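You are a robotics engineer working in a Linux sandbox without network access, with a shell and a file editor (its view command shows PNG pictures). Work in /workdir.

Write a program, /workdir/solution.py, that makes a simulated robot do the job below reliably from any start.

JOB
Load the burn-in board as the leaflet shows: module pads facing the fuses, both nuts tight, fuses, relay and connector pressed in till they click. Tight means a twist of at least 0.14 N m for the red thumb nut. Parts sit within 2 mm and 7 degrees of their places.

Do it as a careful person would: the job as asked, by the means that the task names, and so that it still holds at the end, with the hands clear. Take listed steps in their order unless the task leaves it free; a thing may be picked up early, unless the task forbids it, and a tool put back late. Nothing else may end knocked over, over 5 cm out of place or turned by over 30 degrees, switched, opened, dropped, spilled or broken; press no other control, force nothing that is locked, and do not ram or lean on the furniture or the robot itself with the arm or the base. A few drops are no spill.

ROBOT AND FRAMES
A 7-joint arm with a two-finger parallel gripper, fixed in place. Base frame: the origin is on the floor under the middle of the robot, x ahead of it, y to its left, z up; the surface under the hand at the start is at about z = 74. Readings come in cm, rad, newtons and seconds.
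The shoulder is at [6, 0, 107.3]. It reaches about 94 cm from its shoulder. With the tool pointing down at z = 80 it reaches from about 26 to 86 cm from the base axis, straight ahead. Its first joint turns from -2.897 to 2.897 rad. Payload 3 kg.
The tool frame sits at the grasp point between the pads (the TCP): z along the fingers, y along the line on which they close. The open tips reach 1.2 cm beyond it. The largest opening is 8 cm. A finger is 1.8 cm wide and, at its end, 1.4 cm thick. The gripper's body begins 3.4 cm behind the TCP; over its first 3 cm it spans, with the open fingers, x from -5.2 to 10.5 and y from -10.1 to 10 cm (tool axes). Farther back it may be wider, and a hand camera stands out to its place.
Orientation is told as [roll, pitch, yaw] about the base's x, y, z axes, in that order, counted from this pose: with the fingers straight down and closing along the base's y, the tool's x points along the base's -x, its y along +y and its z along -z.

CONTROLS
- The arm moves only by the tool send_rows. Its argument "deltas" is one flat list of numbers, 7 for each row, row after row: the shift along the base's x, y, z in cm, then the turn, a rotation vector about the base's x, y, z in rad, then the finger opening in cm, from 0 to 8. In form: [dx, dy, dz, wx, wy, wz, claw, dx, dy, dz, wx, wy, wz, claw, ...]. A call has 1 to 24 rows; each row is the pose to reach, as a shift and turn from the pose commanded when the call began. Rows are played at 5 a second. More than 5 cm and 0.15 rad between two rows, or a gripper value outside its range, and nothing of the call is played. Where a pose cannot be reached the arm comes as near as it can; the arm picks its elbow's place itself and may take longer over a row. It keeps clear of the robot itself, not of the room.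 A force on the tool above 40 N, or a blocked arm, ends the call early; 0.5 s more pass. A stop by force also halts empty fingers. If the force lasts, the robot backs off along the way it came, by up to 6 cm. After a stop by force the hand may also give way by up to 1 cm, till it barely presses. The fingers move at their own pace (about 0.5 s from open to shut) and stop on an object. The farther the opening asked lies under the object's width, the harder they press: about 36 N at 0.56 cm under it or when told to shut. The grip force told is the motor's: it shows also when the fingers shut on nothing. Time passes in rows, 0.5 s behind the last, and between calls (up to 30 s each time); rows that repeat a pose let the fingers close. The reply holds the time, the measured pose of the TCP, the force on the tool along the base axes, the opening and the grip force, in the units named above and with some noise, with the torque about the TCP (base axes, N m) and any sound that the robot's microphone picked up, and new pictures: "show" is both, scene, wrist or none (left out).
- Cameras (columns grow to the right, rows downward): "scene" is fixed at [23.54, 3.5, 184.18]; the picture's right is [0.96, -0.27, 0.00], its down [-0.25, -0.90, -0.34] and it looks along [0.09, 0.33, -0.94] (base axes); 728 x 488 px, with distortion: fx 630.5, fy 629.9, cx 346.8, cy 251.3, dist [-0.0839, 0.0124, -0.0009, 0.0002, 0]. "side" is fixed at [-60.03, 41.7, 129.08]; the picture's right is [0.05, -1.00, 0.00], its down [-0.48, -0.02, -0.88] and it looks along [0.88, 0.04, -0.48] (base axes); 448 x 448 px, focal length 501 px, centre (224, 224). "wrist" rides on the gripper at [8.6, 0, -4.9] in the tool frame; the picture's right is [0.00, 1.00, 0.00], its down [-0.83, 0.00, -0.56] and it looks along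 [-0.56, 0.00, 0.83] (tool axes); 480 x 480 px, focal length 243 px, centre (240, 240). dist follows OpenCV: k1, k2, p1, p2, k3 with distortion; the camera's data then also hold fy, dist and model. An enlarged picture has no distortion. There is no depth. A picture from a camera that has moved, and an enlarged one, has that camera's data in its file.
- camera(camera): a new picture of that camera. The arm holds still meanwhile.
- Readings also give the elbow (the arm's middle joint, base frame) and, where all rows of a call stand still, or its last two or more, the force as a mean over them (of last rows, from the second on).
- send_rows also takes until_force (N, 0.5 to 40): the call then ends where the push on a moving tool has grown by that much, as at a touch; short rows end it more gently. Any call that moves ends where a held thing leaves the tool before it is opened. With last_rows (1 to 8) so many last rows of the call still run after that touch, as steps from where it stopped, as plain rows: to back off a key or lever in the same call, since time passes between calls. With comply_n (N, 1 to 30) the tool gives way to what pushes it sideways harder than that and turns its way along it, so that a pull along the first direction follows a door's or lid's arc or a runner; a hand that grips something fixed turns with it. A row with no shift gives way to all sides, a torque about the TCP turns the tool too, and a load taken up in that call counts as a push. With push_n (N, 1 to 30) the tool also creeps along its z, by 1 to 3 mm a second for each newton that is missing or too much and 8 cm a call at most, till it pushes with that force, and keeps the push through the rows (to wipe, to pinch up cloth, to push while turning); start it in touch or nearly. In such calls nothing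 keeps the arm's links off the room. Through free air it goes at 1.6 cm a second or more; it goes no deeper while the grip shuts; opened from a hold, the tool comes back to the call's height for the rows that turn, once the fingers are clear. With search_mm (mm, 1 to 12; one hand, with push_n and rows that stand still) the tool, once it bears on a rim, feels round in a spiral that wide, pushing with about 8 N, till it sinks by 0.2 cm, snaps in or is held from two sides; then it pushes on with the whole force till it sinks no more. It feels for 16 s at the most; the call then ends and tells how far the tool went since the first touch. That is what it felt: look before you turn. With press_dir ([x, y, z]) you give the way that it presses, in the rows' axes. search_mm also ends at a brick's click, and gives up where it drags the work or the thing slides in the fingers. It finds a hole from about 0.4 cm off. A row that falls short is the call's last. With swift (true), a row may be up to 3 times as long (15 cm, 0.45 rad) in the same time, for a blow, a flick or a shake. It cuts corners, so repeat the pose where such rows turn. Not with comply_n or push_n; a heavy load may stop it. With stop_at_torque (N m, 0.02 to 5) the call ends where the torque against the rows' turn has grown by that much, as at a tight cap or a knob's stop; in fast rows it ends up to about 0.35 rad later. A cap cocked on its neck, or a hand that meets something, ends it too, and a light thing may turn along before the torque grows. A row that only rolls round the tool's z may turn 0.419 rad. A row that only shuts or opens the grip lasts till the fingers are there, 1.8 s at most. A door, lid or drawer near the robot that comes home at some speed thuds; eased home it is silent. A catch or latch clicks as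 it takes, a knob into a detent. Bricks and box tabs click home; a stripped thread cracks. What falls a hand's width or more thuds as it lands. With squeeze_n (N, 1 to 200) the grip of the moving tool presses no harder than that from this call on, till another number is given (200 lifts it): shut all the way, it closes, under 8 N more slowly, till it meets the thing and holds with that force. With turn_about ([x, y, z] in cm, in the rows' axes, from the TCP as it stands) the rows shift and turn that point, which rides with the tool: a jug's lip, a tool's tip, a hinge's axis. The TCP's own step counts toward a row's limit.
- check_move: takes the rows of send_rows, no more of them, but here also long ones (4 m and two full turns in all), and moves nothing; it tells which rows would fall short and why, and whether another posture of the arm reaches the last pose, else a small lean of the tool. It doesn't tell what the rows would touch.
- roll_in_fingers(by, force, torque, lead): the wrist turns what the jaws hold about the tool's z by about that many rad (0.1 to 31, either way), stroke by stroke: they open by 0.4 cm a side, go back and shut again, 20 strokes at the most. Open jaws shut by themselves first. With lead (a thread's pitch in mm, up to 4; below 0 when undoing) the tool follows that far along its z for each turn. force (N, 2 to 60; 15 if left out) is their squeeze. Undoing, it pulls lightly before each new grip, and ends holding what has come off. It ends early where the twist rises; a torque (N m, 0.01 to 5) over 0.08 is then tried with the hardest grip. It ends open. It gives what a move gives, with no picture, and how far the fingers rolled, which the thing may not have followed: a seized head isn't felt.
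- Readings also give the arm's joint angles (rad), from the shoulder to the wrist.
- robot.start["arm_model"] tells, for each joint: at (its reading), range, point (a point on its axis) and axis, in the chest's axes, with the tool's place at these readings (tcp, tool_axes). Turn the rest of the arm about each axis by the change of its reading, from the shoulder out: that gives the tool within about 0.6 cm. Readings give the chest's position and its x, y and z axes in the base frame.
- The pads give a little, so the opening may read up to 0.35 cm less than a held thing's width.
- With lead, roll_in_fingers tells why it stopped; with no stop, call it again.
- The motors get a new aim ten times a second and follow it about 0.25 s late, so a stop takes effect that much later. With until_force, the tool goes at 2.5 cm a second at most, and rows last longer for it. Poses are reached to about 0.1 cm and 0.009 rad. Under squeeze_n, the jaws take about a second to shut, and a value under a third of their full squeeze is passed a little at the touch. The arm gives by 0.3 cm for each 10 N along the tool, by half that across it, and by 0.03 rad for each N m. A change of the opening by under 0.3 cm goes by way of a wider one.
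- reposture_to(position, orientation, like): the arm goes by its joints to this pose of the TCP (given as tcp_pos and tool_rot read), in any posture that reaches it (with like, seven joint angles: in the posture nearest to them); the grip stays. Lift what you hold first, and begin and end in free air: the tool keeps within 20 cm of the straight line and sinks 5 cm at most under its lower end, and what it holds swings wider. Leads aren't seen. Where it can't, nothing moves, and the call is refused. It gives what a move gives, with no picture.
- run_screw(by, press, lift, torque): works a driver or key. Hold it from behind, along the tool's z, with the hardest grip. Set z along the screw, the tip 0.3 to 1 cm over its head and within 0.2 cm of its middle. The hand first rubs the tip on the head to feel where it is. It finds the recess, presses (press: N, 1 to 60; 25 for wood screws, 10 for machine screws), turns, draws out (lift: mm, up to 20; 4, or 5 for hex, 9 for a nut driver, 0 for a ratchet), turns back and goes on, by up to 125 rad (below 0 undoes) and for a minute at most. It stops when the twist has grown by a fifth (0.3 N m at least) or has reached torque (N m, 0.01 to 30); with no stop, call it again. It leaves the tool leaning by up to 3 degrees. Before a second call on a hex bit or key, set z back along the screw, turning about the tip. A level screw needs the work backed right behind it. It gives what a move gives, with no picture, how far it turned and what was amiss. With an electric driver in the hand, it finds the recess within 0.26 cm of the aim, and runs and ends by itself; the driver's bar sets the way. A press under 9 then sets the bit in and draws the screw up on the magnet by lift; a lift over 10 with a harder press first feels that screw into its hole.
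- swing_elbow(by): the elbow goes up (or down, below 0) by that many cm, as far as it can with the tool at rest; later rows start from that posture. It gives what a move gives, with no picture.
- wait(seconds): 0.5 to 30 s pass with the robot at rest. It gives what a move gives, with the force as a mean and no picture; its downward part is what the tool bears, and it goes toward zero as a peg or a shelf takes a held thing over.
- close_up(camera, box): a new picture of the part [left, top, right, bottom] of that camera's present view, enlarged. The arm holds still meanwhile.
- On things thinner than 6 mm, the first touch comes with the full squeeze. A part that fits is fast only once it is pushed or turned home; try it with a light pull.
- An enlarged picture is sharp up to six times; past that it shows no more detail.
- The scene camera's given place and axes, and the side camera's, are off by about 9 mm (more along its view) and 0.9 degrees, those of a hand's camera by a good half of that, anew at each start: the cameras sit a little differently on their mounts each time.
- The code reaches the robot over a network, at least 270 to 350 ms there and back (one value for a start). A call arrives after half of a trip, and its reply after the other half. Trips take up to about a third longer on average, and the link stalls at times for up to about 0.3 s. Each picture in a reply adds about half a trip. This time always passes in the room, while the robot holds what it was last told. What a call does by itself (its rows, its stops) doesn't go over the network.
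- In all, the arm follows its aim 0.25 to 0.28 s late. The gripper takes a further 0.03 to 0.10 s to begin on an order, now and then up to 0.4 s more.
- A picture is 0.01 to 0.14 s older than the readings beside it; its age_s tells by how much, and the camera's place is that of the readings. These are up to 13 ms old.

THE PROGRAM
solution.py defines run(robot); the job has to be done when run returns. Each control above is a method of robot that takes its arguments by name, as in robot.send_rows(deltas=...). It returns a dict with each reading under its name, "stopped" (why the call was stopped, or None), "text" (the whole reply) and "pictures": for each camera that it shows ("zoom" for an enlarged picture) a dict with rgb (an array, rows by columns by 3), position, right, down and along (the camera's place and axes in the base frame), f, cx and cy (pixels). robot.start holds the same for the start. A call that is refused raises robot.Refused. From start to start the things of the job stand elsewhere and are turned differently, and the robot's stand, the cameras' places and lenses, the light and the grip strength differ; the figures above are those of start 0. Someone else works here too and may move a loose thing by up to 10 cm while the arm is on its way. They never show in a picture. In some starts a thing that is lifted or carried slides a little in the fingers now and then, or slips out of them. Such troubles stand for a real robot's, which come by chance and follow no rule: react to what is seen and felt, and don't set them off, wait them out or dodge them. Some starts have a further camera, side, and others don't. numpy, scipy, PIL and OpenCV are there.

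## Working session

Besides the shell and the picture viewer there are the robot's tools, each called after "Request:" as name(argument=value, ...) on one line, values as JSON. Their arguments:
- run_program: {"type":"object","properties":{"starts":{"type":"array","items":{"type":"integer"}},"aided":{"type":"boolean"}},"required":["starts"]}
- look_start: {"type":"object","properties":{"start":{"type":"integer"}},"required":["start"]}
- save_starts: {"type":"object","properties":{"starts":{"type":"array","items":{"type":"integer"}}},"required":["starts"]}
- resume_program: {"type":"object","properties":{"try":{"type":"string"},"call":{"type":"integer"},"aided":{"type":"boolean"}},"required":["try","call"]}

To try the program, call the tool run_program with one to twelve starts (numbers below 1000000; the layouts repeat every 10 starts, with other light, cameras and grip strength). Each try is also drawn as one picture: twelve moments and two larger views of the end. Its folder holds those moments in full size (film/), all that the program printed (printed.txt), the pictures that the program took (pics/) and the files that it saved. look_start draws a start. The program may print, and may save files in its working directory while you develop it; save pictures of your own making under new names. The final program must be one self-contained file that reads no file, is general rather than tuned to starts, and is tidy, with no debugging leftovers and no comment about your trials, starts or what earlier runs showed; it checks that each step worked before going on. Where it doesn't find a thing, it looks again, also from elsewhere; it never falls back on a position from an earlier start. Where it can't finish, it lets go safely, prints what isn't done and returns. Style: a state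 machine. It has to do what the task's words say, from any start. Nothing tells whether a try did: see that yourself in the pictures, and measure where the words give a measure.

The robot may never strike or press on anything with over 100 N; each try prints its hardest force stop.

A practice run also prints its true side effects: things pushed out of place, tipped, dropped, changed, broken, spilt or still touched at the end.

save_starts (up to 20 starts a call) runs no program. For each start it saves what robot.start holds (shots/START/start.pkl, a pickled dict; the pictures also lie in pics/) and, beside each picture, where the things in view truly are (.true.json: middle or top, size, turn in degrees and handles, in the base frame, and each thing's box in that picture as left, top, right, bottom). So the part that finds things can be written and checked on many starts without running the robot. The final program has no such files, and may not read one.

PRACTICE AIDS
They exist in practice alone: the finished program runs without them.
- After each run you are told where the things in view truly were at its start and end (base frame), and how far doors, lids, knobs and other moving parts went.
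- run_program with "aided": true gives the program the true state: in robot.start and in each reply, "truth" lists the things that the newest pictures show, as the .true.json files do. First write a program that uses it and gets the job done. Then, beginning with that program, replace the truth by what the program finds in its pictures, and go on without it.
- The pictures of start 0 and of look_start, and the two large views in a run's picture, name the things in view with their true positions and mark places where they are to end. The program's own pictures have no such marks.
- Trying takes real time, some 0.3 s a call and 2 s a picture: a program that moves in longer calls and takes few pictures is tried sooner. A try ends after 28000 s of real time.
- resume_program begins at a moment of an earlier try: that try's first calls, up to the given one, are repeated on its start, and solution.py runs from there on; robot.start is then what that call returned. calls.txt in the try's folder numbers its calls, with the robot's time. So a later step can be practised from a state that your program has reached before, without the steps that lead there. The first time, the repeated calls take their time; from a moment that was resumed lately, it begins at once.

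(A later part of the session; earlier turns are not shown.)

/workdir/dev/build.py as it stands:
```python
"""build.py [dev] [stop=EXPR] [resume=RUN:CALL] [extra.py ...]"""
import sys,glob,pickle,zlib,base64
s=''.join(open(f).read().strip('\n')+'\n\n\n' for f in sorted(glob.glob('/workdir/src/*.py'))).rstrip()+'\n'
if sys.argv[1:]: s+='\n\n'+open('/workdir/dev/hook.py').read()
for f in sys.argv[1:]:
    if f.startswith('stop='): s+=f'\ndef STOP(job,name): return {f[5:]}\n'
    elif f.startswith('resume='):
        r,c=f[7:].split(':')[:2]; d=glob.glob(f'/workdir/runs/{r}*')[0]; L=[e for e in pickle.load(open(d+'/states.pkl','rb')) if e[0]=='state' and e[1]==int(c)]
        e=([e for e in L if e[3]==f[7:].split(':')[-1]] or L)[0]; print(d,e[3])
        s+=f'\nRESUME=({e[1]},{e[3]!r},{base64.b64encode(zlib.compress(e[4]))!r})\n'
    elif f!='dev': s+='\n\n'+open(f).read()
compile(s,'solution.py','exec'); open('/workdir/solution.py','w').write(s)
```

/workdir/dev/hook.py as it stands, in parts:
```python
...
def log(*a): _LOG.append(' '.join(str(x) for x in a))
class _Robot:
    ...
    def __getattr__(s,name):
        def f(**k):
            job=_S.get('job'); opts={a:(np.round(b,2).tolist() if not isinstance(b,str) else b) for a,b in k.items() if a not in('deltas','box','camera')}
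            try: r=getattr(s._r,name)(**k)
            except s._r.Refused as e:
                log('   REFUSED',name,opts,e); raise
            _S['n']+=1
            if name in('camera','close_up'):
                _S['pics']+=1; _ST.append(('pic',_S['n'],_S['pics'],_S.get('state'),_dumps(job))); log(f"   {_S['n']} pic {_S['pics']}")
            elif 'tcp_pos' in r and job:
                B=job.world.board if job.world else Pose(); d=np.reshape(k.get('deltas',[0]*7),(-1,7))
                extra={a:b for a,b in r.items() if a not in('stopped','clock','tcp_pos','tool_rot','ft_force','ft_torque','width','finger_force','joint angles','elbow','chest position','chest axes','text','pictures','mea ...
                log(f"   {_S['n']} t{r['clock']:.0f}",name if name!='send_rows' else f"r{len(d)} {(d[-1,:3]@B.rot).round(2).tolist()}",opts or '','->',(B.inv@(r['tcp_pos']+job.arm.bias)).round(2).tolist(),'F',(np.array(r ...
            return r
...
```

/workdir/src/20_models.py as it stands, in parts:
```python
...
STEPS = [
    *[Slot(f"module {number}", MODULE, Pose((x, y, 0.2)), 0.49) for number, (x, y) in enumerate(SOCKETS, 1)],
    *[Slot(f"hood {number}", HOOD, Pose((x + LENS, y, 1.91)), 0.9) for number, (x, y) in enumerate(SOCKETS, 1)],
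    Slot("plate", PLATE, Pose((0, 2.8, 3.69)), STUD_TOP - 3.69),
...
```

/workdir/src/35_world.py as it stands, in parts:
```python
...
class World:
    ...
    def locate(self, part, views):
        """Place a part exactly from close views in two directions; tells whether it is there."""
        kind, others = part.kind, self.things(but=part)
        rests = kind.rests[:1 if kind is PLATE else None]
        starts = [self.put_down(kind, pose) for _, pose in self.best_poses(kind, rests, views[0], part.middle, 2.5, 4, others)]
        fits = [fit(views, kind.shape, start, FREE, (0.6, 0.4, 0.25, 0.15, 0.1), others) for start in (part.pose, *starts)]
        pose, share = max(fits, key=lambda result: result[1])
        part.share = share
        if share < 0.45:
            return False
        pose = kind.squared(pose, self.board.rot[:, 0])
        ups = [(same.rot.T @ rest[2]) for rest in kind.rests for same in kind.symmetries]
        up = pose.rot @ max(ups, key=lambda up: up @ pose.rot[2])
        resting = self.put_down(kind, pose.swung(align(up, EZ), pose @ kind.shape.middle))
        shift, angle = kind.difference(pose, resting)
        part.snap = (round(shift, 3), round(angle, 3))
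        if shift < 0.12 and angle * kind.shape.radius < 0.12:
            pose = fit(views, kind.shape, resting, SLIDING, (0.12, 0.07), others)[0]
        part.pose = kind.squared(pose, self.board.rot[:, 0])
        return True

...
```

Request:
run_program(starts=[1])

```text
start 1: the program ran to its end; ended at 163 s after 100 calls; force stops 0; side effects: none; picture: runs/011_start1/film.png
truly, at the start (base frame, cm): camera module middle [65.8, 45.2, 75.3], turned -92.0 degrees; lens hood middle [50.6, 50.6, 74.9], turned 160.0 degrees; camera module middle [36.8, 28.9, 75.8], turned -109.0 degrees; lens hood middle [34.7, 20.9, 74.9], turned -111.0 degrees; camera module middle [30.7, 32.5, 75.3], turned -165.0 degrees; lens hood middle [38.7, 49.8, 74.9], turned -163.0 degrees; camera module middle [44.2, 48.3, 75.3], turned 150.0 degrees; lens hood middle [65.2, 32.3, 74.9], turned -97.0 degrees; camera module middle [60.5, 45.6, 75.3], turned 104.0 degrees; lens hood middle [29.2, 13.0, 74.9], turned -179.0 degrees; camera module middle [46.2, 40.4, 75.8], turned 163.0 degrees; lens hood middle [34.1, 16.9, 74.9], turned -146.0 degrees; hold-down plate middle [58.2, -28.0, 76.5], turned -48.0 degrees; red thumb nut middle [33.3, 4.9, 74.7], turned -13.0 degrees; red thumb nut middle [38.9, -37.2, 74.7], turned 27.0 degrees; purple blade fuse middle [44.6, -36.9, 74.3], turned -94.0 degrees
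truly, at the end (base frame, cm): camera module middle [53.4, 8.4, 77.0], turned -90.0 degrees; lens hood middle [50.6, 50.6, 74.9], turned 160.0 degrees; camera module middle [36.8, 28.9, 75.8], turned -109.0 degrees; lens hood middle [34.7, 20.9, 74.9], turned -111.0 degrees; camera module middle [53.4, 14.7, 77.0], turned -90.0 degrees; lens hood middle [38.7, 49.8, 74.9], turned -163.0 degrees; camera module middle [44.2, 48.3, 75.3], turned 150.0 degrees; lens hood middle [65.2, 32.3, 74.9], turned -97.0 degrees; camera module middle [53.4, 2.2, 77.0], turned -90.0 degrees; lens hood middle [29.2, 13.0, 74.9], turned -179.0 degrees; camera module middle [46.2, 40.4, 75.8], turned 163.0 degrees; lens hood middle [34.1, 16.9, 74.9], turned -146.0 degrees; hold-down plate middle [58.2, -28.0, 76.5], turned -48.0 degrees; red thumb nut middle [33.3, 4.9, 74.7], turned -13.0 degrees; red thumb nut middle [38.9, -37.2, 74.7], turned 27.0 degrees; purple blade fuse middle [44.6, -36.9, 74.3], turned -94.0 degrees
real 204 sim 162.7 calls 100 pics 33 done 3
```

```bash
cd /workdir
sed -n '/== survey/,$p' runs/011_start1/log.txt | cut -c1-190 | grep -v " pic "
```

```text
== survey @19 
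   20 t34 r13 [-5.53, -4.16, 17.46]  -> [-0.22, -5.65, 36.39] F [-0.6, 0.4, -0.3] w 8.0  {"joints allow a turn about the tool's z of": [1.745, -4.887]}
   22 t37 r8 [-27.93, 5.7, 1.65]  -> [-28.12, 0.17, 37.97] F [-1.1, -0.6, 0.5] w 8.0  {"joints allow a turn about the tool's z of": [1.92, -4.189]}
   28 t44 r14 [56.03, -0.02, 0.03]  -> [27.94, 0.3, 38.04] F [0.7, 0.9, -0.2] w 8.0  {"joints allow a turn about the tool's z of": [2.269, -4.189]}
   missing [] mount [ 0.0471  0.0606 -0.0941 -0.0006  0.0001  0.0009] board [48.04  7.93 75.48] -90.03 bias [-0.007 -0.061  0.013]
   cpu 13.0
== choose @33 
== inspect @33 module 1
   34 t63 r15 [-54.26, -10.73, -26.27]  -> [-26.02, -10.5, 11.67] F [0.5, -0.3, 0.0] w 8.0  {"joints allow a turn about the tool's z of": [2.269, -4.014]}
   36 t65 r3 [1.74, -6.78, -4.97]  -> [-24.31, -17.34, 6.93] F [0.9, 0.2, 0.5] w 8.0  {"joints allow a turn about the tool's z of": [2.269, -4.189]}
   part [-24.44 -17.35  -0.12] tilt 0.0 share 0.78 (np.float64(0.033), np.float64(0.012))
   move True cost 0.07 lean [0, 0] area 0.82 flip False tool [-24.44 -17.35   0.42] [-6.6   5.4   2.04]
== pick @37 module 1
   38 t69 r2 [-0.03, -0.02, -2.14]  -> [-24.51, -17.32, 4.74] F [0.5, -0.7, 0.3] w 2.72  {"joints allow a turn about the tool's z of": [2.269, -5.061]}
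   39 t70 r2 [0.02, -0.01, -1.51]  -> [-24.44, -17.49, 3.18] F [-0.2, -0.2, 0.2] w 2.72  {"joints allow a turn about the tool's z of": [2.269, -5.061]}
   40 t71 r1 [-0.0, 0.1, 0.01]  -> [-24.4, -17.38, 3.26] F [0.4, -0.7, 0.2] w 2.72  {"joints allow a turn about the tool's z of": [2.269, -5.061]}
   41 t73 r6 [0.0, 0.0, -2.54] {'until_force': 4} -> [-24.42, -17.38, 0.66] F [-0.4, -0.1, 1.3] w 2.72  {"joints allow a turn about the tool's z of": [2.269, -5.061]}
   42 t74 r2 [0.0, 0.0, -0.29] {'until_force': 3} -> [-24.43, -17.39, 0.38] F [-0.1, 0.1, -0.1] w 2.72  {"joints allow a turn about the tool's z of": [2.269, -5.061]}
   43 t76 r1 [0.0, 0.0, 0.0]  -> [-24.43, -17.38, 0.38] F [0.2, 0.0, -0.3] w 2.06  {"joints allow a turn about the tool's z of": [2.269, -5.061]}
   44 t77 r3 [0.0, 0.0, 2.0]  -> [-24.59, -17.42, 2.41] F [0.4, -0.5, -0.3] w 2.06  {"joints allow a turn about the tool's z of": [2.269, -5.061]}
== carry @44 module 1
   45 t81 r16 [17.88, 22.65, 3.11]  -> [-6.43, 5.36, 5.57] F [-0.1, 1.3, 0.0] w 2.06  {"joints allow a turn about the tool's z of": [4.189, -3.142]}
   46 t83 r2 [0.0, 0.0, -1.5]  -> [-6.51, 5.33, 4.03] F [-0.0, 0.3, -1.5] w 2.06  {"joints allow a turn about the tool's z of": [4.189, -3.142]}
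== insert @47 module 1
   48 t84 r3 [-0.06, 0.07, -1.24] {'until_force': 5} -> [-6.57, 5.36, 2.79] F [0.9, 0.0, -0.5] w 2.06  {"joints allow a turn about the tool's z of": [4.189, -3.142]}
   49 t86 r5 [0.0, 0.0, -0.99] {'until_force': 5} -> [-6.67, 5.34, 2.09] F [0.2, -1.0, 1.5] w 2.06 stopped in row 5: the force on the tool changed by as much as was asked; the commanded pose
   50 t88 r1 [0.0, 0.0, 0.0]  -> [-6.7, 5.39, 2.09] F [-0.4, -0.0, 0.1] w 2.68  {"joints allow a turn about the tool's z of": [4.189, -3.142]}
   51 t89 r4 [0.0, 0.0, 1.5]  -> [-6.71, 5.4, 3.56] F [-0.4, -1.4, -0.7] w 2.68  {"joints allow a turn about the tool's z of": [4.189, -3.142]}
   52 t90 r1 [0.0, 0.0, 4.0]  -> [-6.78, 5.21, 7.54] F [-0.2, 0.1, -0.4] w 2.68  {"joints allow a turn about the tool's z of": [4.014, -3.142]}
== verify @52 module 1
   part [-6.75  5.39  1.51] tilt 0.0 share 0.61 (np.float64(0.033), np.float64(0.012))
== choose @53 module 1
== inspect @53 module 2
   54 t94 r10 [-37.56, 12.72, 4.2]  -> [-44.04, 17.93, 11.77] F [0.1, 0.2, -0.6] w 8.0  {"joints allow a turn about the tool's z of": [3.142, -2.793]}
   56 t96 r3 [6.94, -0.25, -5.0]  -> [-37.14, 17.81, 7.01] F [-0.0, 0.3, -0.1] w 8.0  {"joints allow a turn about the tool's z of": [3.316, -2.967]}
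   part [-37.25  17.74  -0.11] tilt 0.0 share 0.86 (np.float64(0.026), np.float64(0.012))
   move True cost 0.08 lean [0, 0] area 0.82 flip False tool [-37.25  17.74   0.42] [-0.4   5.4   2.04]
== pick @57 module 2
   58 t100 r2 [-0.04, -0.04, -2.16]  -> [-37.28, 17.79, 4.73] F [0.4, 0.2, 0.5] w 2.71  {"joints allow a turn about the tool's z of": [3.316, -2.967]}
   59 t102 r2 [0.01, -0.02, -1.51]  -> [-37.32, 17.77, 3.13] F [0.4, -0.7, 0.7] w 2.71  {"joints allow a turn about the tool's z of": [3.316, -2.967]}
   60 t102 r1 [0.05, -0.03, 0.04]  -> [-37.33, 17.74, 3.11] F [0.0, -0.2, 0.1] w 2.71  {"joints allow a turn about the tool's z of": [3.316, -2.967]}
   61 t104 r1 [0.06, -0.0, 0.05]  -> [-37.23, 17.71, 3.22] F [0.1, 0.4, 0.7] w 2.71  {"joints allow a turn about the tool's z of": [3.316, -2.967]}
   62 t106 r6 [0.0, 0.0, -2.5] {'until_force': 4} -> [-37.2, 17.74, 0.65] F [0.3, -1.1, 0.4] w 2.71  {"joints allow a turn about the tool's z of": [3.316, -2.967]}
   63 t107 r2 [0.0, 0.0, -0.28] {'until_force': 3} -> [-37.23, 17.75, 0.44] F [-0.4, -0.1, -0.1] w 2.71  {"joints allow a turn about the tool's z of": [3.316, -2.967]}
   64 t108 r1 [0.0, 0.0, 0.0]  -> [-37.22, 17.75, 0.43] F [-0.1, -0.1, -0.0] w 2.08  {"joints allow a turn about the tool's z of": [3.316, -2.967]}
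   65 t110 r3 [0.0, 0.0, 2.0]  -> [-37.32, 17.78, 2.39] F [1.2, -0.6, 0.1] w 2.08  {"joints allow a turn about the tool's z of": [3.316, -2.967]}
== carry @65 module 2
   66 t114 r15 [36.77, -12.31, 3.04]  -> [-0.33, 5.46, 5.37] F [0.0, -0.1, 0.0] w 2.08  {"joints allow a turn about the tool's z of": [4.189, -2.967]}
   67 t115 r2 [0.0, 0.0, -1.5]  -> [-0.34, 5.37, 3.87] F [-0.5, -0.0, 0.7] w 2.08  {"joints allow a turn about the tool's z of": [4.189, -2.967]}
== insert @68 module 2
   69 t117 r3 [-0.03, 0.03, -1.03] {'until_force': 5} -> [-0.46, 5.4, 2.9] F [0.6, -0.9, -0.2] w 2.08  {"joints allow a turn about the tool's z of": [4.189, -2.967]}
   70 t118 r1 [0.06, -0.0, -0.04]  -> [-0.47, 5.41, 2.91] F [0.2, -0.4, -0.5] w 2.08  {"joints allow a turn about the tool's z of": [4.189, -2.967]}
   71 t119 r1 [0.07, -0.01, -0.04]  -> [-0.31, 5.38, 2.8] F [0.6, -0.5, 0.2] w 2.08  {"joints allow a turn about the tool's z of": [4.189, -2.967]}
   72 t120 r1 [-0.04, 0.01, 0.03]  -> [-0.38, 5.49, 2.78] F [-0.5, 0.4, -0.3] w 2.08  {"joints allow a turn about the tool's z of": [4.189, -2.967]}
   73 t121 r1 [0.01, -0.07, 0.05]  -> [-0.31, 5.38, 2.91] F [1.0, 0.9, 0.0] w 2.08  {"joints allow a turn about the tool's z of": [4.189, -2.967]}
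   74 t123 r6 [0.0, 0.0, -1.05] {'until_force': 5} -> [-0.32, 5.31, 2.14] F [0.1, -0.5, 0.2] w 2.08 stopped in row 6: the force on the tool changed by as much as was asked; the commanded pos
   75 t124 r1 [0.0, 0.0, 0.0]  -> [-0.31, 5.31, 2.14] F [0.0, -0.1, 0.3] w 2.66  {"joints allow a turn about the tool's z of": [4.189, -2.967]}
   76 t126 r4 [0.0, 0.0, 1.5]  -> [-0.41, 5.35, 3.64] F [-0.4, 0.4, 0.0] w 2.66  {"joints allow a turn about the tool's z of": [4.189, -2.967]}
   77 t127 r1 [0.0, 0.0, 4.0]  -> [-0.36, 5.23, 7.56] F [-0.2, 0.1, 0.1] w 2.66  {"joints allow a turn about the tool's z of": [4.189, -2.967]}
== verify @77 module 2
   part [-0.42  5.37  1.51] tilt 0.0 share 0.79 (np.float64(0.026), np.float64(0.012))
== choose @78 module 2
== inspect @78 module 3
   79 t131 r11 [-44.1, 5.37, 4.15]  -> [-44.67, 10.59, 11.98] F [-0.5, 1.3, 0.6] w 8.0  {"joints allow a turn about the tool's z of": [3.491, -2.618]}
   81 t133 r3 [6.85, 1.78, -5.06]  -> [-37.59, 12.33, 6.74] F [0.1, -0.1, -0.3] w 8.0  {"joints allow a turn about the tool's z of": [3.665, -2.793]}
   part [-37.67  12.41  -0.11] tilt 0.0 share 0.88 (np.float64(0.003), np.float64(0.009))
   move True cost 0.1 lean [0, 0] area 0.82 flip False tool [-37.67  12.41   0.42] [5.8  5.4  2.04]
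== pick @82 module 3
   83 t137 r2 [-0.04, 0.01, -2.08]  -> [-37.69, 12.4, 4.59] F [0.4, -1.3, 0.2] w 2.73  {"joints allow a turn about the tool's z of": [3.665, -2.793]}
   84 t138 r2 [0.01, 0.0, -1.47]  -> [-37.67, 12.45, 3.14] F [-1.0, 0.6, -0.1] w 2.73  {"joints allow a turn about the tool's z of": [3.665, -2.793]}
   85 t140 r5 [0.0, 0.0, -2.42] {'until_force': 4} -> [-37.72, 12.49, 0.75] F [0.6, 0.2, -0.6] w 2.73  {"joints allow a turn about the tool's z of": [3.665, -2.793]}
   86 t141 r2 [0.0, 0.0, -0.38] {'until_force': 3} -> [-37.69, 12.49, 0.46] F [0.1, -0.3, 0.4] w 2.73  {"joints allow a turn about the tool's z of": [3.665, -2.793]}
   87 t142 r1 [0.0, 0.0, 0.0]  -> [-37.69, 12.48, 0.44] F [0.3, 0.0, -0.1] w 2.09  {"joints allow a turn about the tool's z of": [3.665, -2.793]}
   88 t144 r3 [0.0, 0.0, 2.0]  -> [-37.68, 12.45, 2.34] F [-0.7, 0.2, -0.3] w 2.09  {"joints allow a turn about the tool's z of": [3.665, -2.793]}
== carry @88 module 3
   89 t149 r20 [31.3, -5.05, 3.49]  -> [-6.35, 7.41, 5.89] F [-0.8, -0.4, 0.0] w 2.09  {"joints allow a turn about the tool's z of": [1.92, -5.236]}
   90 t152 r10 [12.17, -1.96, -0.32]  -> [5.72, 5.57, 5.65] F [0.2, 0.2, -0.8] w 2.09  {"joints allow a turn about the tool's z of": [1.222, -5.934]}
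   91 t153 r2 [0.0, 0.0, -1.5]  -> [5.81, 5.54, 4.07] F [-0.0, 0.1, -0.4] w 2.09  {"joints allow a turn about the tool's z of": [1.222, -6.109]}
== insert @92 module 3
   93 t155 r3 [-0.0, -0.14, -1.22] {'until_force': 5} -> [5.81, 5.38, 2.84] F [-0.3, -0.5, 0.7] w 2.09  {"joints allow a turn about the tool's z of": [1.222, -6.109]}
   94 t156 r1 [-0.0, 0.02, 0.01]  -> [5.91, 5.43, 2.85] F [-0.2, 0.4, -0.7] w 2.09  {"joints allow a turn about the tool's z of": [1.222, -6.109]}
   95 t157 r1 [-0.07, -0.02, 0.0]  -> [5.81, 5.41, 2.84] F [0.7, 0.7, 0.1] w 2.09  {"joints allow a turn about the tool's z of": [1.222, -6.109]}
   96 t159 r5 [0.0, 0.0, -0.98] {'until_force': 5} -> [5.82, 5.39, 2.12] F [0.0, -1.4, 1.4] w 2.09 stopped in row 5: the force on the tool changed by as much as was asked; the commanded pose
   97 t160 r1 [0.0, 0.0, 0.0]  -> [5.83, 5.39, 2.12] F [0.1, 0.1, 0.4] w 2.69  {"joints allow a turn about the tool's z of": [1.222, -6.109]}
   98 t162 r4 [0.0, 0.0, 1.5]  -> [5.79, 5.34, 3.69] F [0.4, 0.0, -0.3] w 2.69  {"joints allow a turn about the tool's z of": [1.222, -6.109]}
   99 t163 r1 [0.0, 0.0, 4.0]  -> [5.69, 5.4, 7.58] F [0.0, 0.0, -0.9] w 2.69  {"joints allow a turn about the tool's z of": [1.222, -5.236]}
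== verify @99 module 3
   part [5.88 5.39 1.51] tilt 0.0 share 0.68 (np.float64(0.003), np.float64(0.009))
== choose @100 module 3
```

View /workdir/runs/011_start1/film.png

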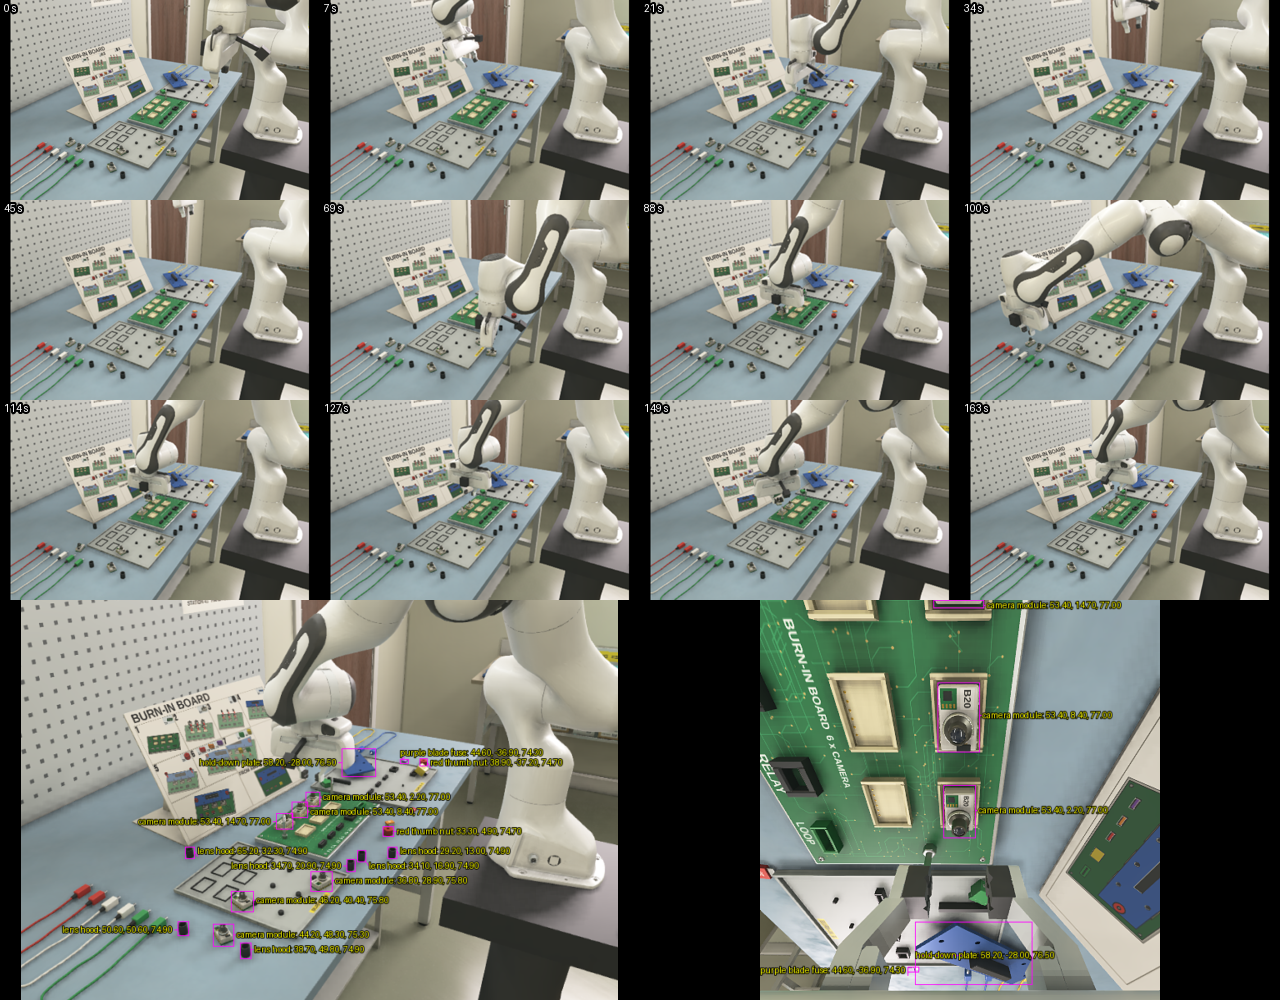

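```bash
cd /workdir; sed -i "s/'mean force','truth')}/'mean force','truth') and not a.startswith('joints allow')}/; s/r\['stopped'\] or '',extra/(r['stopped'] or '').replace('the force on the tool changed by as much as was asked','TOUCH')[:150].split('; the commanded')[0],extra/" dev/hook.py
sed -i 's/Pose((x, y, 0.2)), 0.49)/Pose((x, y, 0.28)), 0.41)/; s/Pose((x + LENS, y, 1.91))/Pose((x + LENS, y, 1.99))/' src/20_models.py
sed -i 's/part.snap = (round(shift, 3), round(angle, 3))/part.snap = f"{shift:.2f} {angle:.3f}"/' src/35_world.py
python3 dev/build.py "stop=len(job.done)>=15" resume=011:100
```

```text
/workdir/runs/011_start1 choose
```

Request:
resume_program(try="011_start1", call=100)

```text
start 1: the program ran to its end; ended at 425 s after 141 calls; force stops 0; side effects: none; picture: runs/012_start1/film.png
truly, at the start (base frame, cm): camera module middle [65.8, 45.2, 75.3], turned -92.0 degrees; lens hood middle [50.6, 50.6, 74.9], turned 160.0 degrees; camera module middle [36.8, 28.9, 75.8], turned -109.0 degrees; lens hood middle [34.7, 20.9, 74.9], turned -111.0 degrees; camera module middle [30.7, 32.5, 75.3], turned -165.0 degrees; lens hood middle [38.7, 49.8, 74.9], turned -163.0 degrees; camera module middle [44.2, 48.3, 75.3], turned 150.0 degrees; lens hood middle [65.2, 32.3, 74.9], turned -97.0 degrees; camera module middle [60.5, 45.6, 75.3], turned 104.0 degrees; lens hood middle [29.2, 13.0, 74.9], turned -179.0 degrees; camera module middle [46.2, 40.4, 75.8], turned 163.0 degrees; lens hood middle [34.1, 16.9, 74.9], turned -146.0 degrees; hold-down plate middle [58.2, -28.0, 76.5], turned -48.0 degrees; red thumb nut middle [33.3, 4.9, 74.7], turned -13.0 degrees; red thumb nut middle [38.9, -37.2, 74.7], turned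 27.0 degrees; purple blade fuse middle [44.6, -36.9, 74.3], turned -94.0 degrees
truly, at the end (base frame, cm): camera module middle [53.1, 8.4, 77.0], turned -90.0 degrees; lens hood middle [53.1, 14.4, 78.4], turned -80.0 degrees; camera module middle [48.0, 8.5, 77.0], turned -90.0 degrees; lens hood middle [34.7, 20.9, 74.9], turned -111.0 degrees; camera module middle [53.1, 14.7, 77.0], turned -90.0 degrees; lens hood middle [53.0, 8.1, 78.4], turned 169.0 degrees; camera module middle [47.9, 14.7, 77.0], turned -90.0 degrees; lens hood middle [53.1, 1.8, 78.4], turned -70.0 degrees; camera module middle [53.1, 2.2, 77.0], turned -90.0 degrees; lens hood middle [29.2, 13.0, 74.9], turned -179.0 degrees; camera module middle [47.9, 2.3, 77.0], turned -91.0 degrees; lens hood middle [34.1, 16.9, 74.9], turned -146.0 degrees; hold-down plate middle [58.2, -28.0, 76.5], turned -48.0 degrees; red thumb nut middle [33.3, 4.9, 74.7], turned -13.0 degrees; red thumb nut middle [38.9, -37.2, 74.7], turned 27.0 degrees; purple blade fuse middle [44.6, -36.9, 74.3], turned -94.0 degrees
hood 4: no place to look from
not done: hood 4
not done: hood 5
not done: hood 6
not done: plate
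not done: nut 1
not done: nut 2
not done: purple fuse
not done: orange fuse
not done: red fuse
not done: relay
not done: connector
real 338 sim 424.9 calls 241 pics 25 done 9
```

```bash
cd /workdir; cut -c1-170 runs/012_start1/log.txt | grep -v " pic " | awk '/^== (pick|choose)/{skip=1} /^== (inspect|carry|insert|verify|tighten|recover)/{skip=0} !skip' | head -120
```

```text
== inspect @100 module 4
   101 t164 r11 [-42.6, -3.12, 4.16]  -> [-36.94, 2.36, 12.14] F [0.3, -0.1, -0.1] w 7.95  
   103 t166 r3 [-3.46, -6.09, -5.11]  -> [-40.37, -3.77, 7.03] F [-0.2, -0.1, -0.1] w 7.95  
   part [-40.31  -3.83  -0.12] tilt 0.0 share 0.83 0.01 0.020
   move True cost 0.07 lean [0, 0] area 0.93 flip False tool [-40.31  -3.83   0.34] [-6.6   0.2   2.04]
== carry @110 module 4
   111 t183 r20 [33.74, 4.03, 6.18]  -> [-6.49, 0.07, 8.5] F [0.1, -0.1, -1.0] w 2.08  
   112 t184 r2 [-0.0, -0.0, -2.99]  -> [-6.43, 0.07, 5.52] F [-1.0, 0.7, -0.2] w 2.08  
   113 t186 r2 [0.0, 0.0, -1.5]  -> [-6.46, 0.1, 3.98] F [1.1, -0.3, -0.1] w 2.08  
== insert @114 module 4
   115 t188 r3 [-0.11, 0.1, -1.27] {'until_force': 5} -> [-6.61, 0.24, 2.77] F [-0.8, 0.2, -0.1] w 2.08  
   116 t189 r1 [0.03, -0.03, -0.04]  -> [-6.61, 0.21, 2.65] F [0.6, 0.6, -0.7] w 2.08  
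   117 t190 r1 [0.03, -0.01, 0.04]  -> [-6.59, 0.2, 2.76] F [-0.4, -0.6, 0.7] w 2.08  
   118 t192 r5 [0.0, 0.0, -0.96] {'until_force': 5} -> [-6.64, 0.2, 2.02] F [-0.9, 0.1, -0.8] w 2.08 stopped in row 5: TOUCH {'stopped in row 5': "the force on the tool c
   119 t193 r1 [0.0, 0.0, 0.0]  -> [-6.64, 0.19, 2.01] F [0.1, -0.1, -0.4] w 2.69  
   120 t195 r4 [0.0, 0.0, 1.5]  -> [-6.59, 0.19, 3.43] F [0.0, -0.6, -0.4] w 2.69  
   121 t196 r1 [0.0, 0.0, 4.0]  -> [-6.6, 0.16, 7.51] F [-0.2, -0.0, 0.5] w 2.69  
== verify @121 module 4
   part [-6.62  0.15  1.59] tilt 0.0 share 0.62 0.01 0.020
== inspect @122 module 5
   123 t199 r7 [-20.88, -9.15, 4.76]  -> [-27.52, -9.02, 12.2] F [0.1, 1.4, 0.5] w 7.97  
   125 t201 r3 [6.62, -2.25, -4.97]  -> [-20.84, -11.22, 7.25] F [-0.6, -0.9, -0.2] w 7.97  
   part [-20.91 -11.21   0.39] tilt 0.0 share 0.81 0.03 0.015
   move True cost 0.08 lean [0, 0] area 0.82 flip False tool [-20.91 -11.21   0.93] [-0.4   0.2   2.13]
== carry @132 module 5
   133 t215 r11 [20.52, 11.41, 2.56]  -> [-0.53, 0.3, 5.57] F [-0.3, -0.4, 0.2] w 2.12  
   134 t216 r2 [0.0, 0.0, -1.5]  -> [-0.47, 0.3, 4.0] F [-0.8, -0.5, -0.2] w 2.12  
== insert @135 module 5
   136 t218 r3 [0.08, -0.1, -1.16] {'until_force': 5} -> [-0.37, 0.17, 2.96] F [0.5, 0.6, -0.1] w 2.12  
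   137 t220 r6 [0.0, 0.0, -1.03] {'until_force': 5} -> [-0.31, 0.19, 2.44] F [-0.7, -1.6, -0.2] w 2.12 stopped in row 5: TOUCH {'stopped in row 5': "the force on the tool
   138 t227 r4 [0.0, 0.0, 0.0] {'push_n': 8, 'search_mm': 4, 'press_dir': [0, 0, -1]} -> [-0.49, -0.02, 2.15] F [-2.1, -0.5, 7.1] w 2.12 stopped in row 4: it sank and bea
   139 t228 r1 [0.0, 0.0, 0.0]  -> [-0.5, -0.01, 2.15] F [-0.2, -0.0, 0.4] w 2.69  
   140 t230 r4 [0.0, 0.0, 1.5]  -> [-0.5, 0.05, 3.6] F [0.3, -1.0, 0.4] w 2.69  
   141 t231 r1 [0.0, 0.0, 4.0]  -> [-0.56, -0.09, 7.56] F [0.2, -0.1, 0.1] w 2.69  
== verify @141 module 5
   part [-0.49  0.04  1.59] tilt 0.0 share 0.57 0.03 0.015
== inspect @142 module 6
   143 t235 r11 [-33.94, -8.48, 4.63]  -> [-34.34, -8.37, 12.21] F [0.3, 0.1, 0.2] w 8.0  
   145 t237 r3 [1.99, 6.66, -4.98]  -> [-32.24, -1.65, 7.05] F [-0.3, -0.7, 0.0] w 8.0  
   part [-32.43  -1.86   0.39] tilt 0.0 share 0.88 0.01 0.009
   move True cost 0.11 lean [0, 0] area 0.82 flip False tool [-32.43  -1.86   0.93] [5.8  0.2  2.13]
== carry @152 module 6
   153 t253 r20 [20.38, 1.09, 5.63]  -> [-12.11, -0.8, 8.47] F [-0.2, 0.1, 0.1] w 2.1  
   154 t258 r18 [17.98, 0.97, -3.0]  -> [5.8, 0.13, 5.47] F [0.8, 1.3, 0.1] w 2.1  
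   155 t259 r2 [0.0, 0.0, -1.5]  -> [5.84, 0.12, 3.93] F [0.9, -0.5, -1.0] w 2.1  
== insert @156 module 6
   157 t261 r3 [0.1, 0.08, -1.19] {'until_force': 5} -> [5.93, 0.22, 2.76] F [-0.5, -0.1, -0.1] w 2.1  
   158 t263 r5 [0.0, 0.0, -0.93] {'until_force': 5} -> [5.97, 0.24, 2.35] F [-0.9, -0.7, 0.0] w 2.1 stopped in row 5: TOUCH {'stopped in row 5': "the force on the tool ch
   159 t272 r4 [0.0, 0.0, 0.0] {'push_n': 8, 'search_mm': 4, 'press_dir': [0, 0, -1]} -> [5.82, -0.15, 1.97] F [-1.1, 0.1, 7.3] w 2.1 stopped in row 4: it sank and bears 
   160 t274 r1 [0.0, 0.0, 0.0]  -> [5.82, -0.14, 1.97] F [-0.3, 0.3, 0.3] w 2.71  
   161 t275 r4 [0.0, 0.0, 1.5]  -> [5.86, -0.14, 3.48] F [-0.2, -0.0, 0.9] w 2.71  
   162 t276 r1 [0.0, 0.0, 4.0]  -> [5.8, 0.04, 7.47] F [-0.0, 0.8, -0.3] w 2.71  
== verify @162 module 6
   part [5.72 0.04 1.59] tilt 0.0 share 0.24 0.01 0.009
== inspect @163 hood 1
   164 t283 r20 [-18.9, 0.61, 1.21]  -> [-13.06, 0.51, 8.71] F [-0.2, 0.5, 0.2] w 7.97  
   165 t287 r20 [-18.9, 0.61, 1.21]  -> [-32.1, 1.05, 9.98] F [-0.5, 0.3, -0.1] w 7.97  
   166 t289 r5 [-3.78, 0.12, 0.24]  -> [-35.78, 1.26, 10.16] F [-0.2, -0.2, 0.3] w 7.97  
   168 t291 r3 [-6.86, 1.35, -5.01]  -> [-42.66, 2.64, 5.11] F [-0.1, -0.3, -0.5] w 7.97  
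   part [-42.66   2.52  -0.53] tilt 0.0 share 0.96 0.01 0.012
   move True cost 0.01 lean [0, 0] area 0.82 flip False tool [-4.266e+01  2.520e+00 -2.000e-02] [-6.4   5.39  3.39]
== carry @176 hood 1
   177 t308 r20 [20.54, 1.62, 6.12]  -> [-22.1, 4.21, 8.19] F [0.0, -0.3, 0.6] w 1.41  
   178 t312 r16 [15.7, 1.24, -0.79]  -> [-6.38, 5.52, 7.34] F [0.6, 0.1, 0.0] w 1.41  
   179 t313 r2 [0.0, 0.0, -1.5]  -> [-6.41, 5.52, 5.81] F [-0.5, 0.5, -0.2] w 1.41  
== insert @180 hood 1
   181 t315 r3 [-0.02, -0.08, -1.22] {'until_force': 5} -> [-6.47, 5.37, 4.65] F [0.1, 0.3, 0.1] w 1.41  
   182 t316 r1 [0.02, 0.05, -0.04]  -> [-6.45, 5.36, 4.58] F [-0.0, 0.7, 0.0] w 1.41  
   183 t317 r1 [0.01, 0.06, 0.01]  -> [-6.4, 5.48, 4.57] F [0.6, 1.2, -0.1] w 1.41  
   184 t318 r1 [-0.02, -0.03, 0.01]  -> [-6.4, 5.48, 4.58] F [-0.4, -0.8, -0.4] w 1.41  
   185 t319 r1 [-0.02, -0.03, 0.01]  -> [-6.4, 5.48, 4.58] F [-0.2, -0.7, -0.9] w 1.41  
   186 t321 r7 [0.0, 0.0, -1.39] {'until_force': 5} -> [-6.38, 5.46, 4.32] F [0.9, -0.7, 2.8] w 1.41 stopped in row 4: TOUCH {'stopped in row 4': "the force on the tool c
   187 t332 r4 [0.0, 0.0, 0.0] {'push_n': 8, 'search_mm': 4, 'press_dir': [0, 0, -1]} -> [-6.4, 5.08, 3.42] F [0.0, -0.1, 7.4] w 1.41 stopped in row 4: it sank and bears 
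   188 t334 r1 [0.0, 0.0, 0.0]  -> [-6.4, 5.09, 3.42] F [0.1, 0.0, 0.2] w 2.2  
   189 t335 r4 [0.0, 0.0, 1.5]  -> [-6.38, 5.04, 4.84] F [0.0, -0.2, 0.1] w 2.2  
   190 t336 r1 [0.0, 0.0, 4.0]  -> [-6.46, 5.2, 8.9] F [0.5, -0.3, -0.7] w 2.2  
== verify @190 hood 1
   part [-6.42  5.11  2.88] tilt 0.0 share 0.84 0.01 0.012
== inspect @191 hood 2
   192 t340 r10 [-39.29, -8.53, 1.21]  -> [-45.83, -3.51, 10.26] F [-0.2, -0.4, -1.2] w 7.95  
   194 t342 r3 [3.95, -5.79, -5.04]  -> [-41.78, -9.42, 5.13] F [0.3, 0.0, -0.6] w 7.95  
   part [-41.81  -9.31  -0.53] tilt 0.0 share 0.97 0.04 0.010
   move True cost 0.0 lean [0, 0] area 0.82 flip False tool [-4.181e+01 -9.310e+00 -2.000e-02] [-0.07  5.37  3.39]
== carry @202 hood 2
   203 t358 r16 [41.75, 14.82, 5.27]  -> [-0.05, 5.62, 7.09] F [-0.1, 0.8, -0.5] w 1.46  
   204 t359 r2 [0.0, 0.0, -1.5]  -> [-0.03, 5.52, 5.61] F [0.4, 0.9, -0.3] w 1.46  
== insert @205 hood 2
   206 t361 r3 [-0.03, -0.12, -1.04] {'until_force': 5} -> [-0.09, 5.31, 4.69] F [1.4, -0.8, -0.1] w 1.46  
   207 t362 r1 [0.02, 0.06, -0.08]  -> [-0.18, 5.43, 4.61] F [0.1, 0.5, -0.4] w 1.46  
   208 t363 r1 [0.08, -0.02, -0.03]  -> [-0.03, 5.36, 4.6] F [-0.2, -0.1, -0.5] w 1.46  
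   209 t364 r1 [-0.02, 0.03, -0.02]  -> [-0.03, 5.36, 4.6] F [-0.1, -0.0, -0.1] w 1.46  
   210 t365 r1 [-0.02, 0.03, -0.02]  -> [-0.03, 5.36, 4.6] F [-0.3, -0.2, -0.3] w 1.46  
   211 t367 r8 [0.0, 0.0, -1.43] {'until_force': 5} -> [-0.11, 5.46, 4.26] F [-0.9, -0.1, 2.9] w 1.46 stopped in row 5: TOUCH {'stopped in row 5': "the force on the tool 
   212 t374 r4 [0.0, 0.0, 0.0] {'push_n': 8, 'search_mm': 4, 'press_dir': [0, 0, -1]} -> [-0.09, 5.07, 3.4] F [0.0, 0.2, 7.1] w 1.46 stopped in row 4: it sank and bears a
   213 t375 r1 [0.0, 0.0, 0.0]  -> [-0.09, 5.08, 3.39] F [0.3, 0.1, -0.0] w 2.24  
   214 t377 r4 [0.0, 0.0, 1.5]  -> [-0.14, 5.05, 4.93] F [0.6, -1.0, 0.1] w 2.24  
   215 t378 r1 [0.0, 0.0, 4.0]  -> [-0.2, 4.97, 8.82] F [-0.4, 0.3, -0.1] w 2.24  
== verify @215 hood 2
   part [-0.06  5.06  2.88] tilt 0.0 share 0.97 0.04 0.010
== inspect @216 hood 3
   217 t382 r10 [-16.4, 13.98, 1.24]  -> [-16.48, 19.07, 10.01] F [-0.2, -0.2, 0.5] w 7.97  
   219 t384 r5 [-7.84, -1.9, -4.96]  -> [-24.36, 17.04, 5.19] F [-0.2, 1.0, 0.0] w 7.97  
   part [-24.34  17.11  -0.53] tilt 0.0 share 0.96 0.01 0.003
   move True cost 0.0 lean [0, 0] area 0.52 flip False tool [-24.34  17.11   0.46] [6.23 5.39 3.87]
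== carry @227 hood 3
   228 t400 r14 [30.58, -11.65, 5.3]  -> [6.36, 5.46, 7.75] F [0.3, -0.7, -0.2] w 1.38  
   229 t401 r2 [0.0, 0.0, -1.5]  -> [6.32, 5.5, 6.23] F [0.5, 0.1, 1.0] w 1.38  
== insert @230 hood 3
   231 t403 r3 [-0.09, -0.11, -1.26] {'until_force': 5} -> [6.07, 5.37, 4.96] F [-0.8, 0.3, 0.3] w 1.38  
   232 t404 r1 [0.11, 0.02, 0.01]  -> [6.21, 5.41, 4.88] F [0.1, 0.2, -0.2] w 1.38  
   233 t406 r7 [0.0, 0.0, -1.31] {'until_force': 5} -> [6.2, 5.39, 4.69] F [-0.4, -0.8, 1.5] w 1.38 stopped in row 4: TOUCH {'stopped in row 4': "the force on the tool ch
   234 t413 r4 [0.0, 0.0, 0.0] {'push_n': 8, 'search_mm': 4, 'press_dir': [0, 0, -1]} -> [6.16, 5.09, 3.84] F [0.1, -0.4, 7.1] w 1.38 stopped in row 4: it sank and bears 
   235 t415 r1 [0.0, 0.0, 0.0]  -> [6.15, 5.09, 3.84] F [0.0, 0.0, 0.2] w 2.19  
   236 t416 r4 [0.0, 0.0, 1.5]  -> [6.16, 5.07, 5.31] F [0.1, 0.5, -0.3] w 2.19  
   237 t417 r1 [0.0, 0.0, 4.0]  -> [6.03, 5.03, 9.35] F [0.4, -0.8, 0.2] w 2.19  
== verify @237 hood 3
   part [6.18 5.14 2.88] tilt 0.0 share 0.89 0.01 0.003
== inspect @238 hood 4
   239 t421 r7 [-17.61, -19.01, 0.8]  -> [-11.53, -14.02, 9.97] F [-0.7, -0.4, -0.4] w 7.95  
   SETBACK no place to look from
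```

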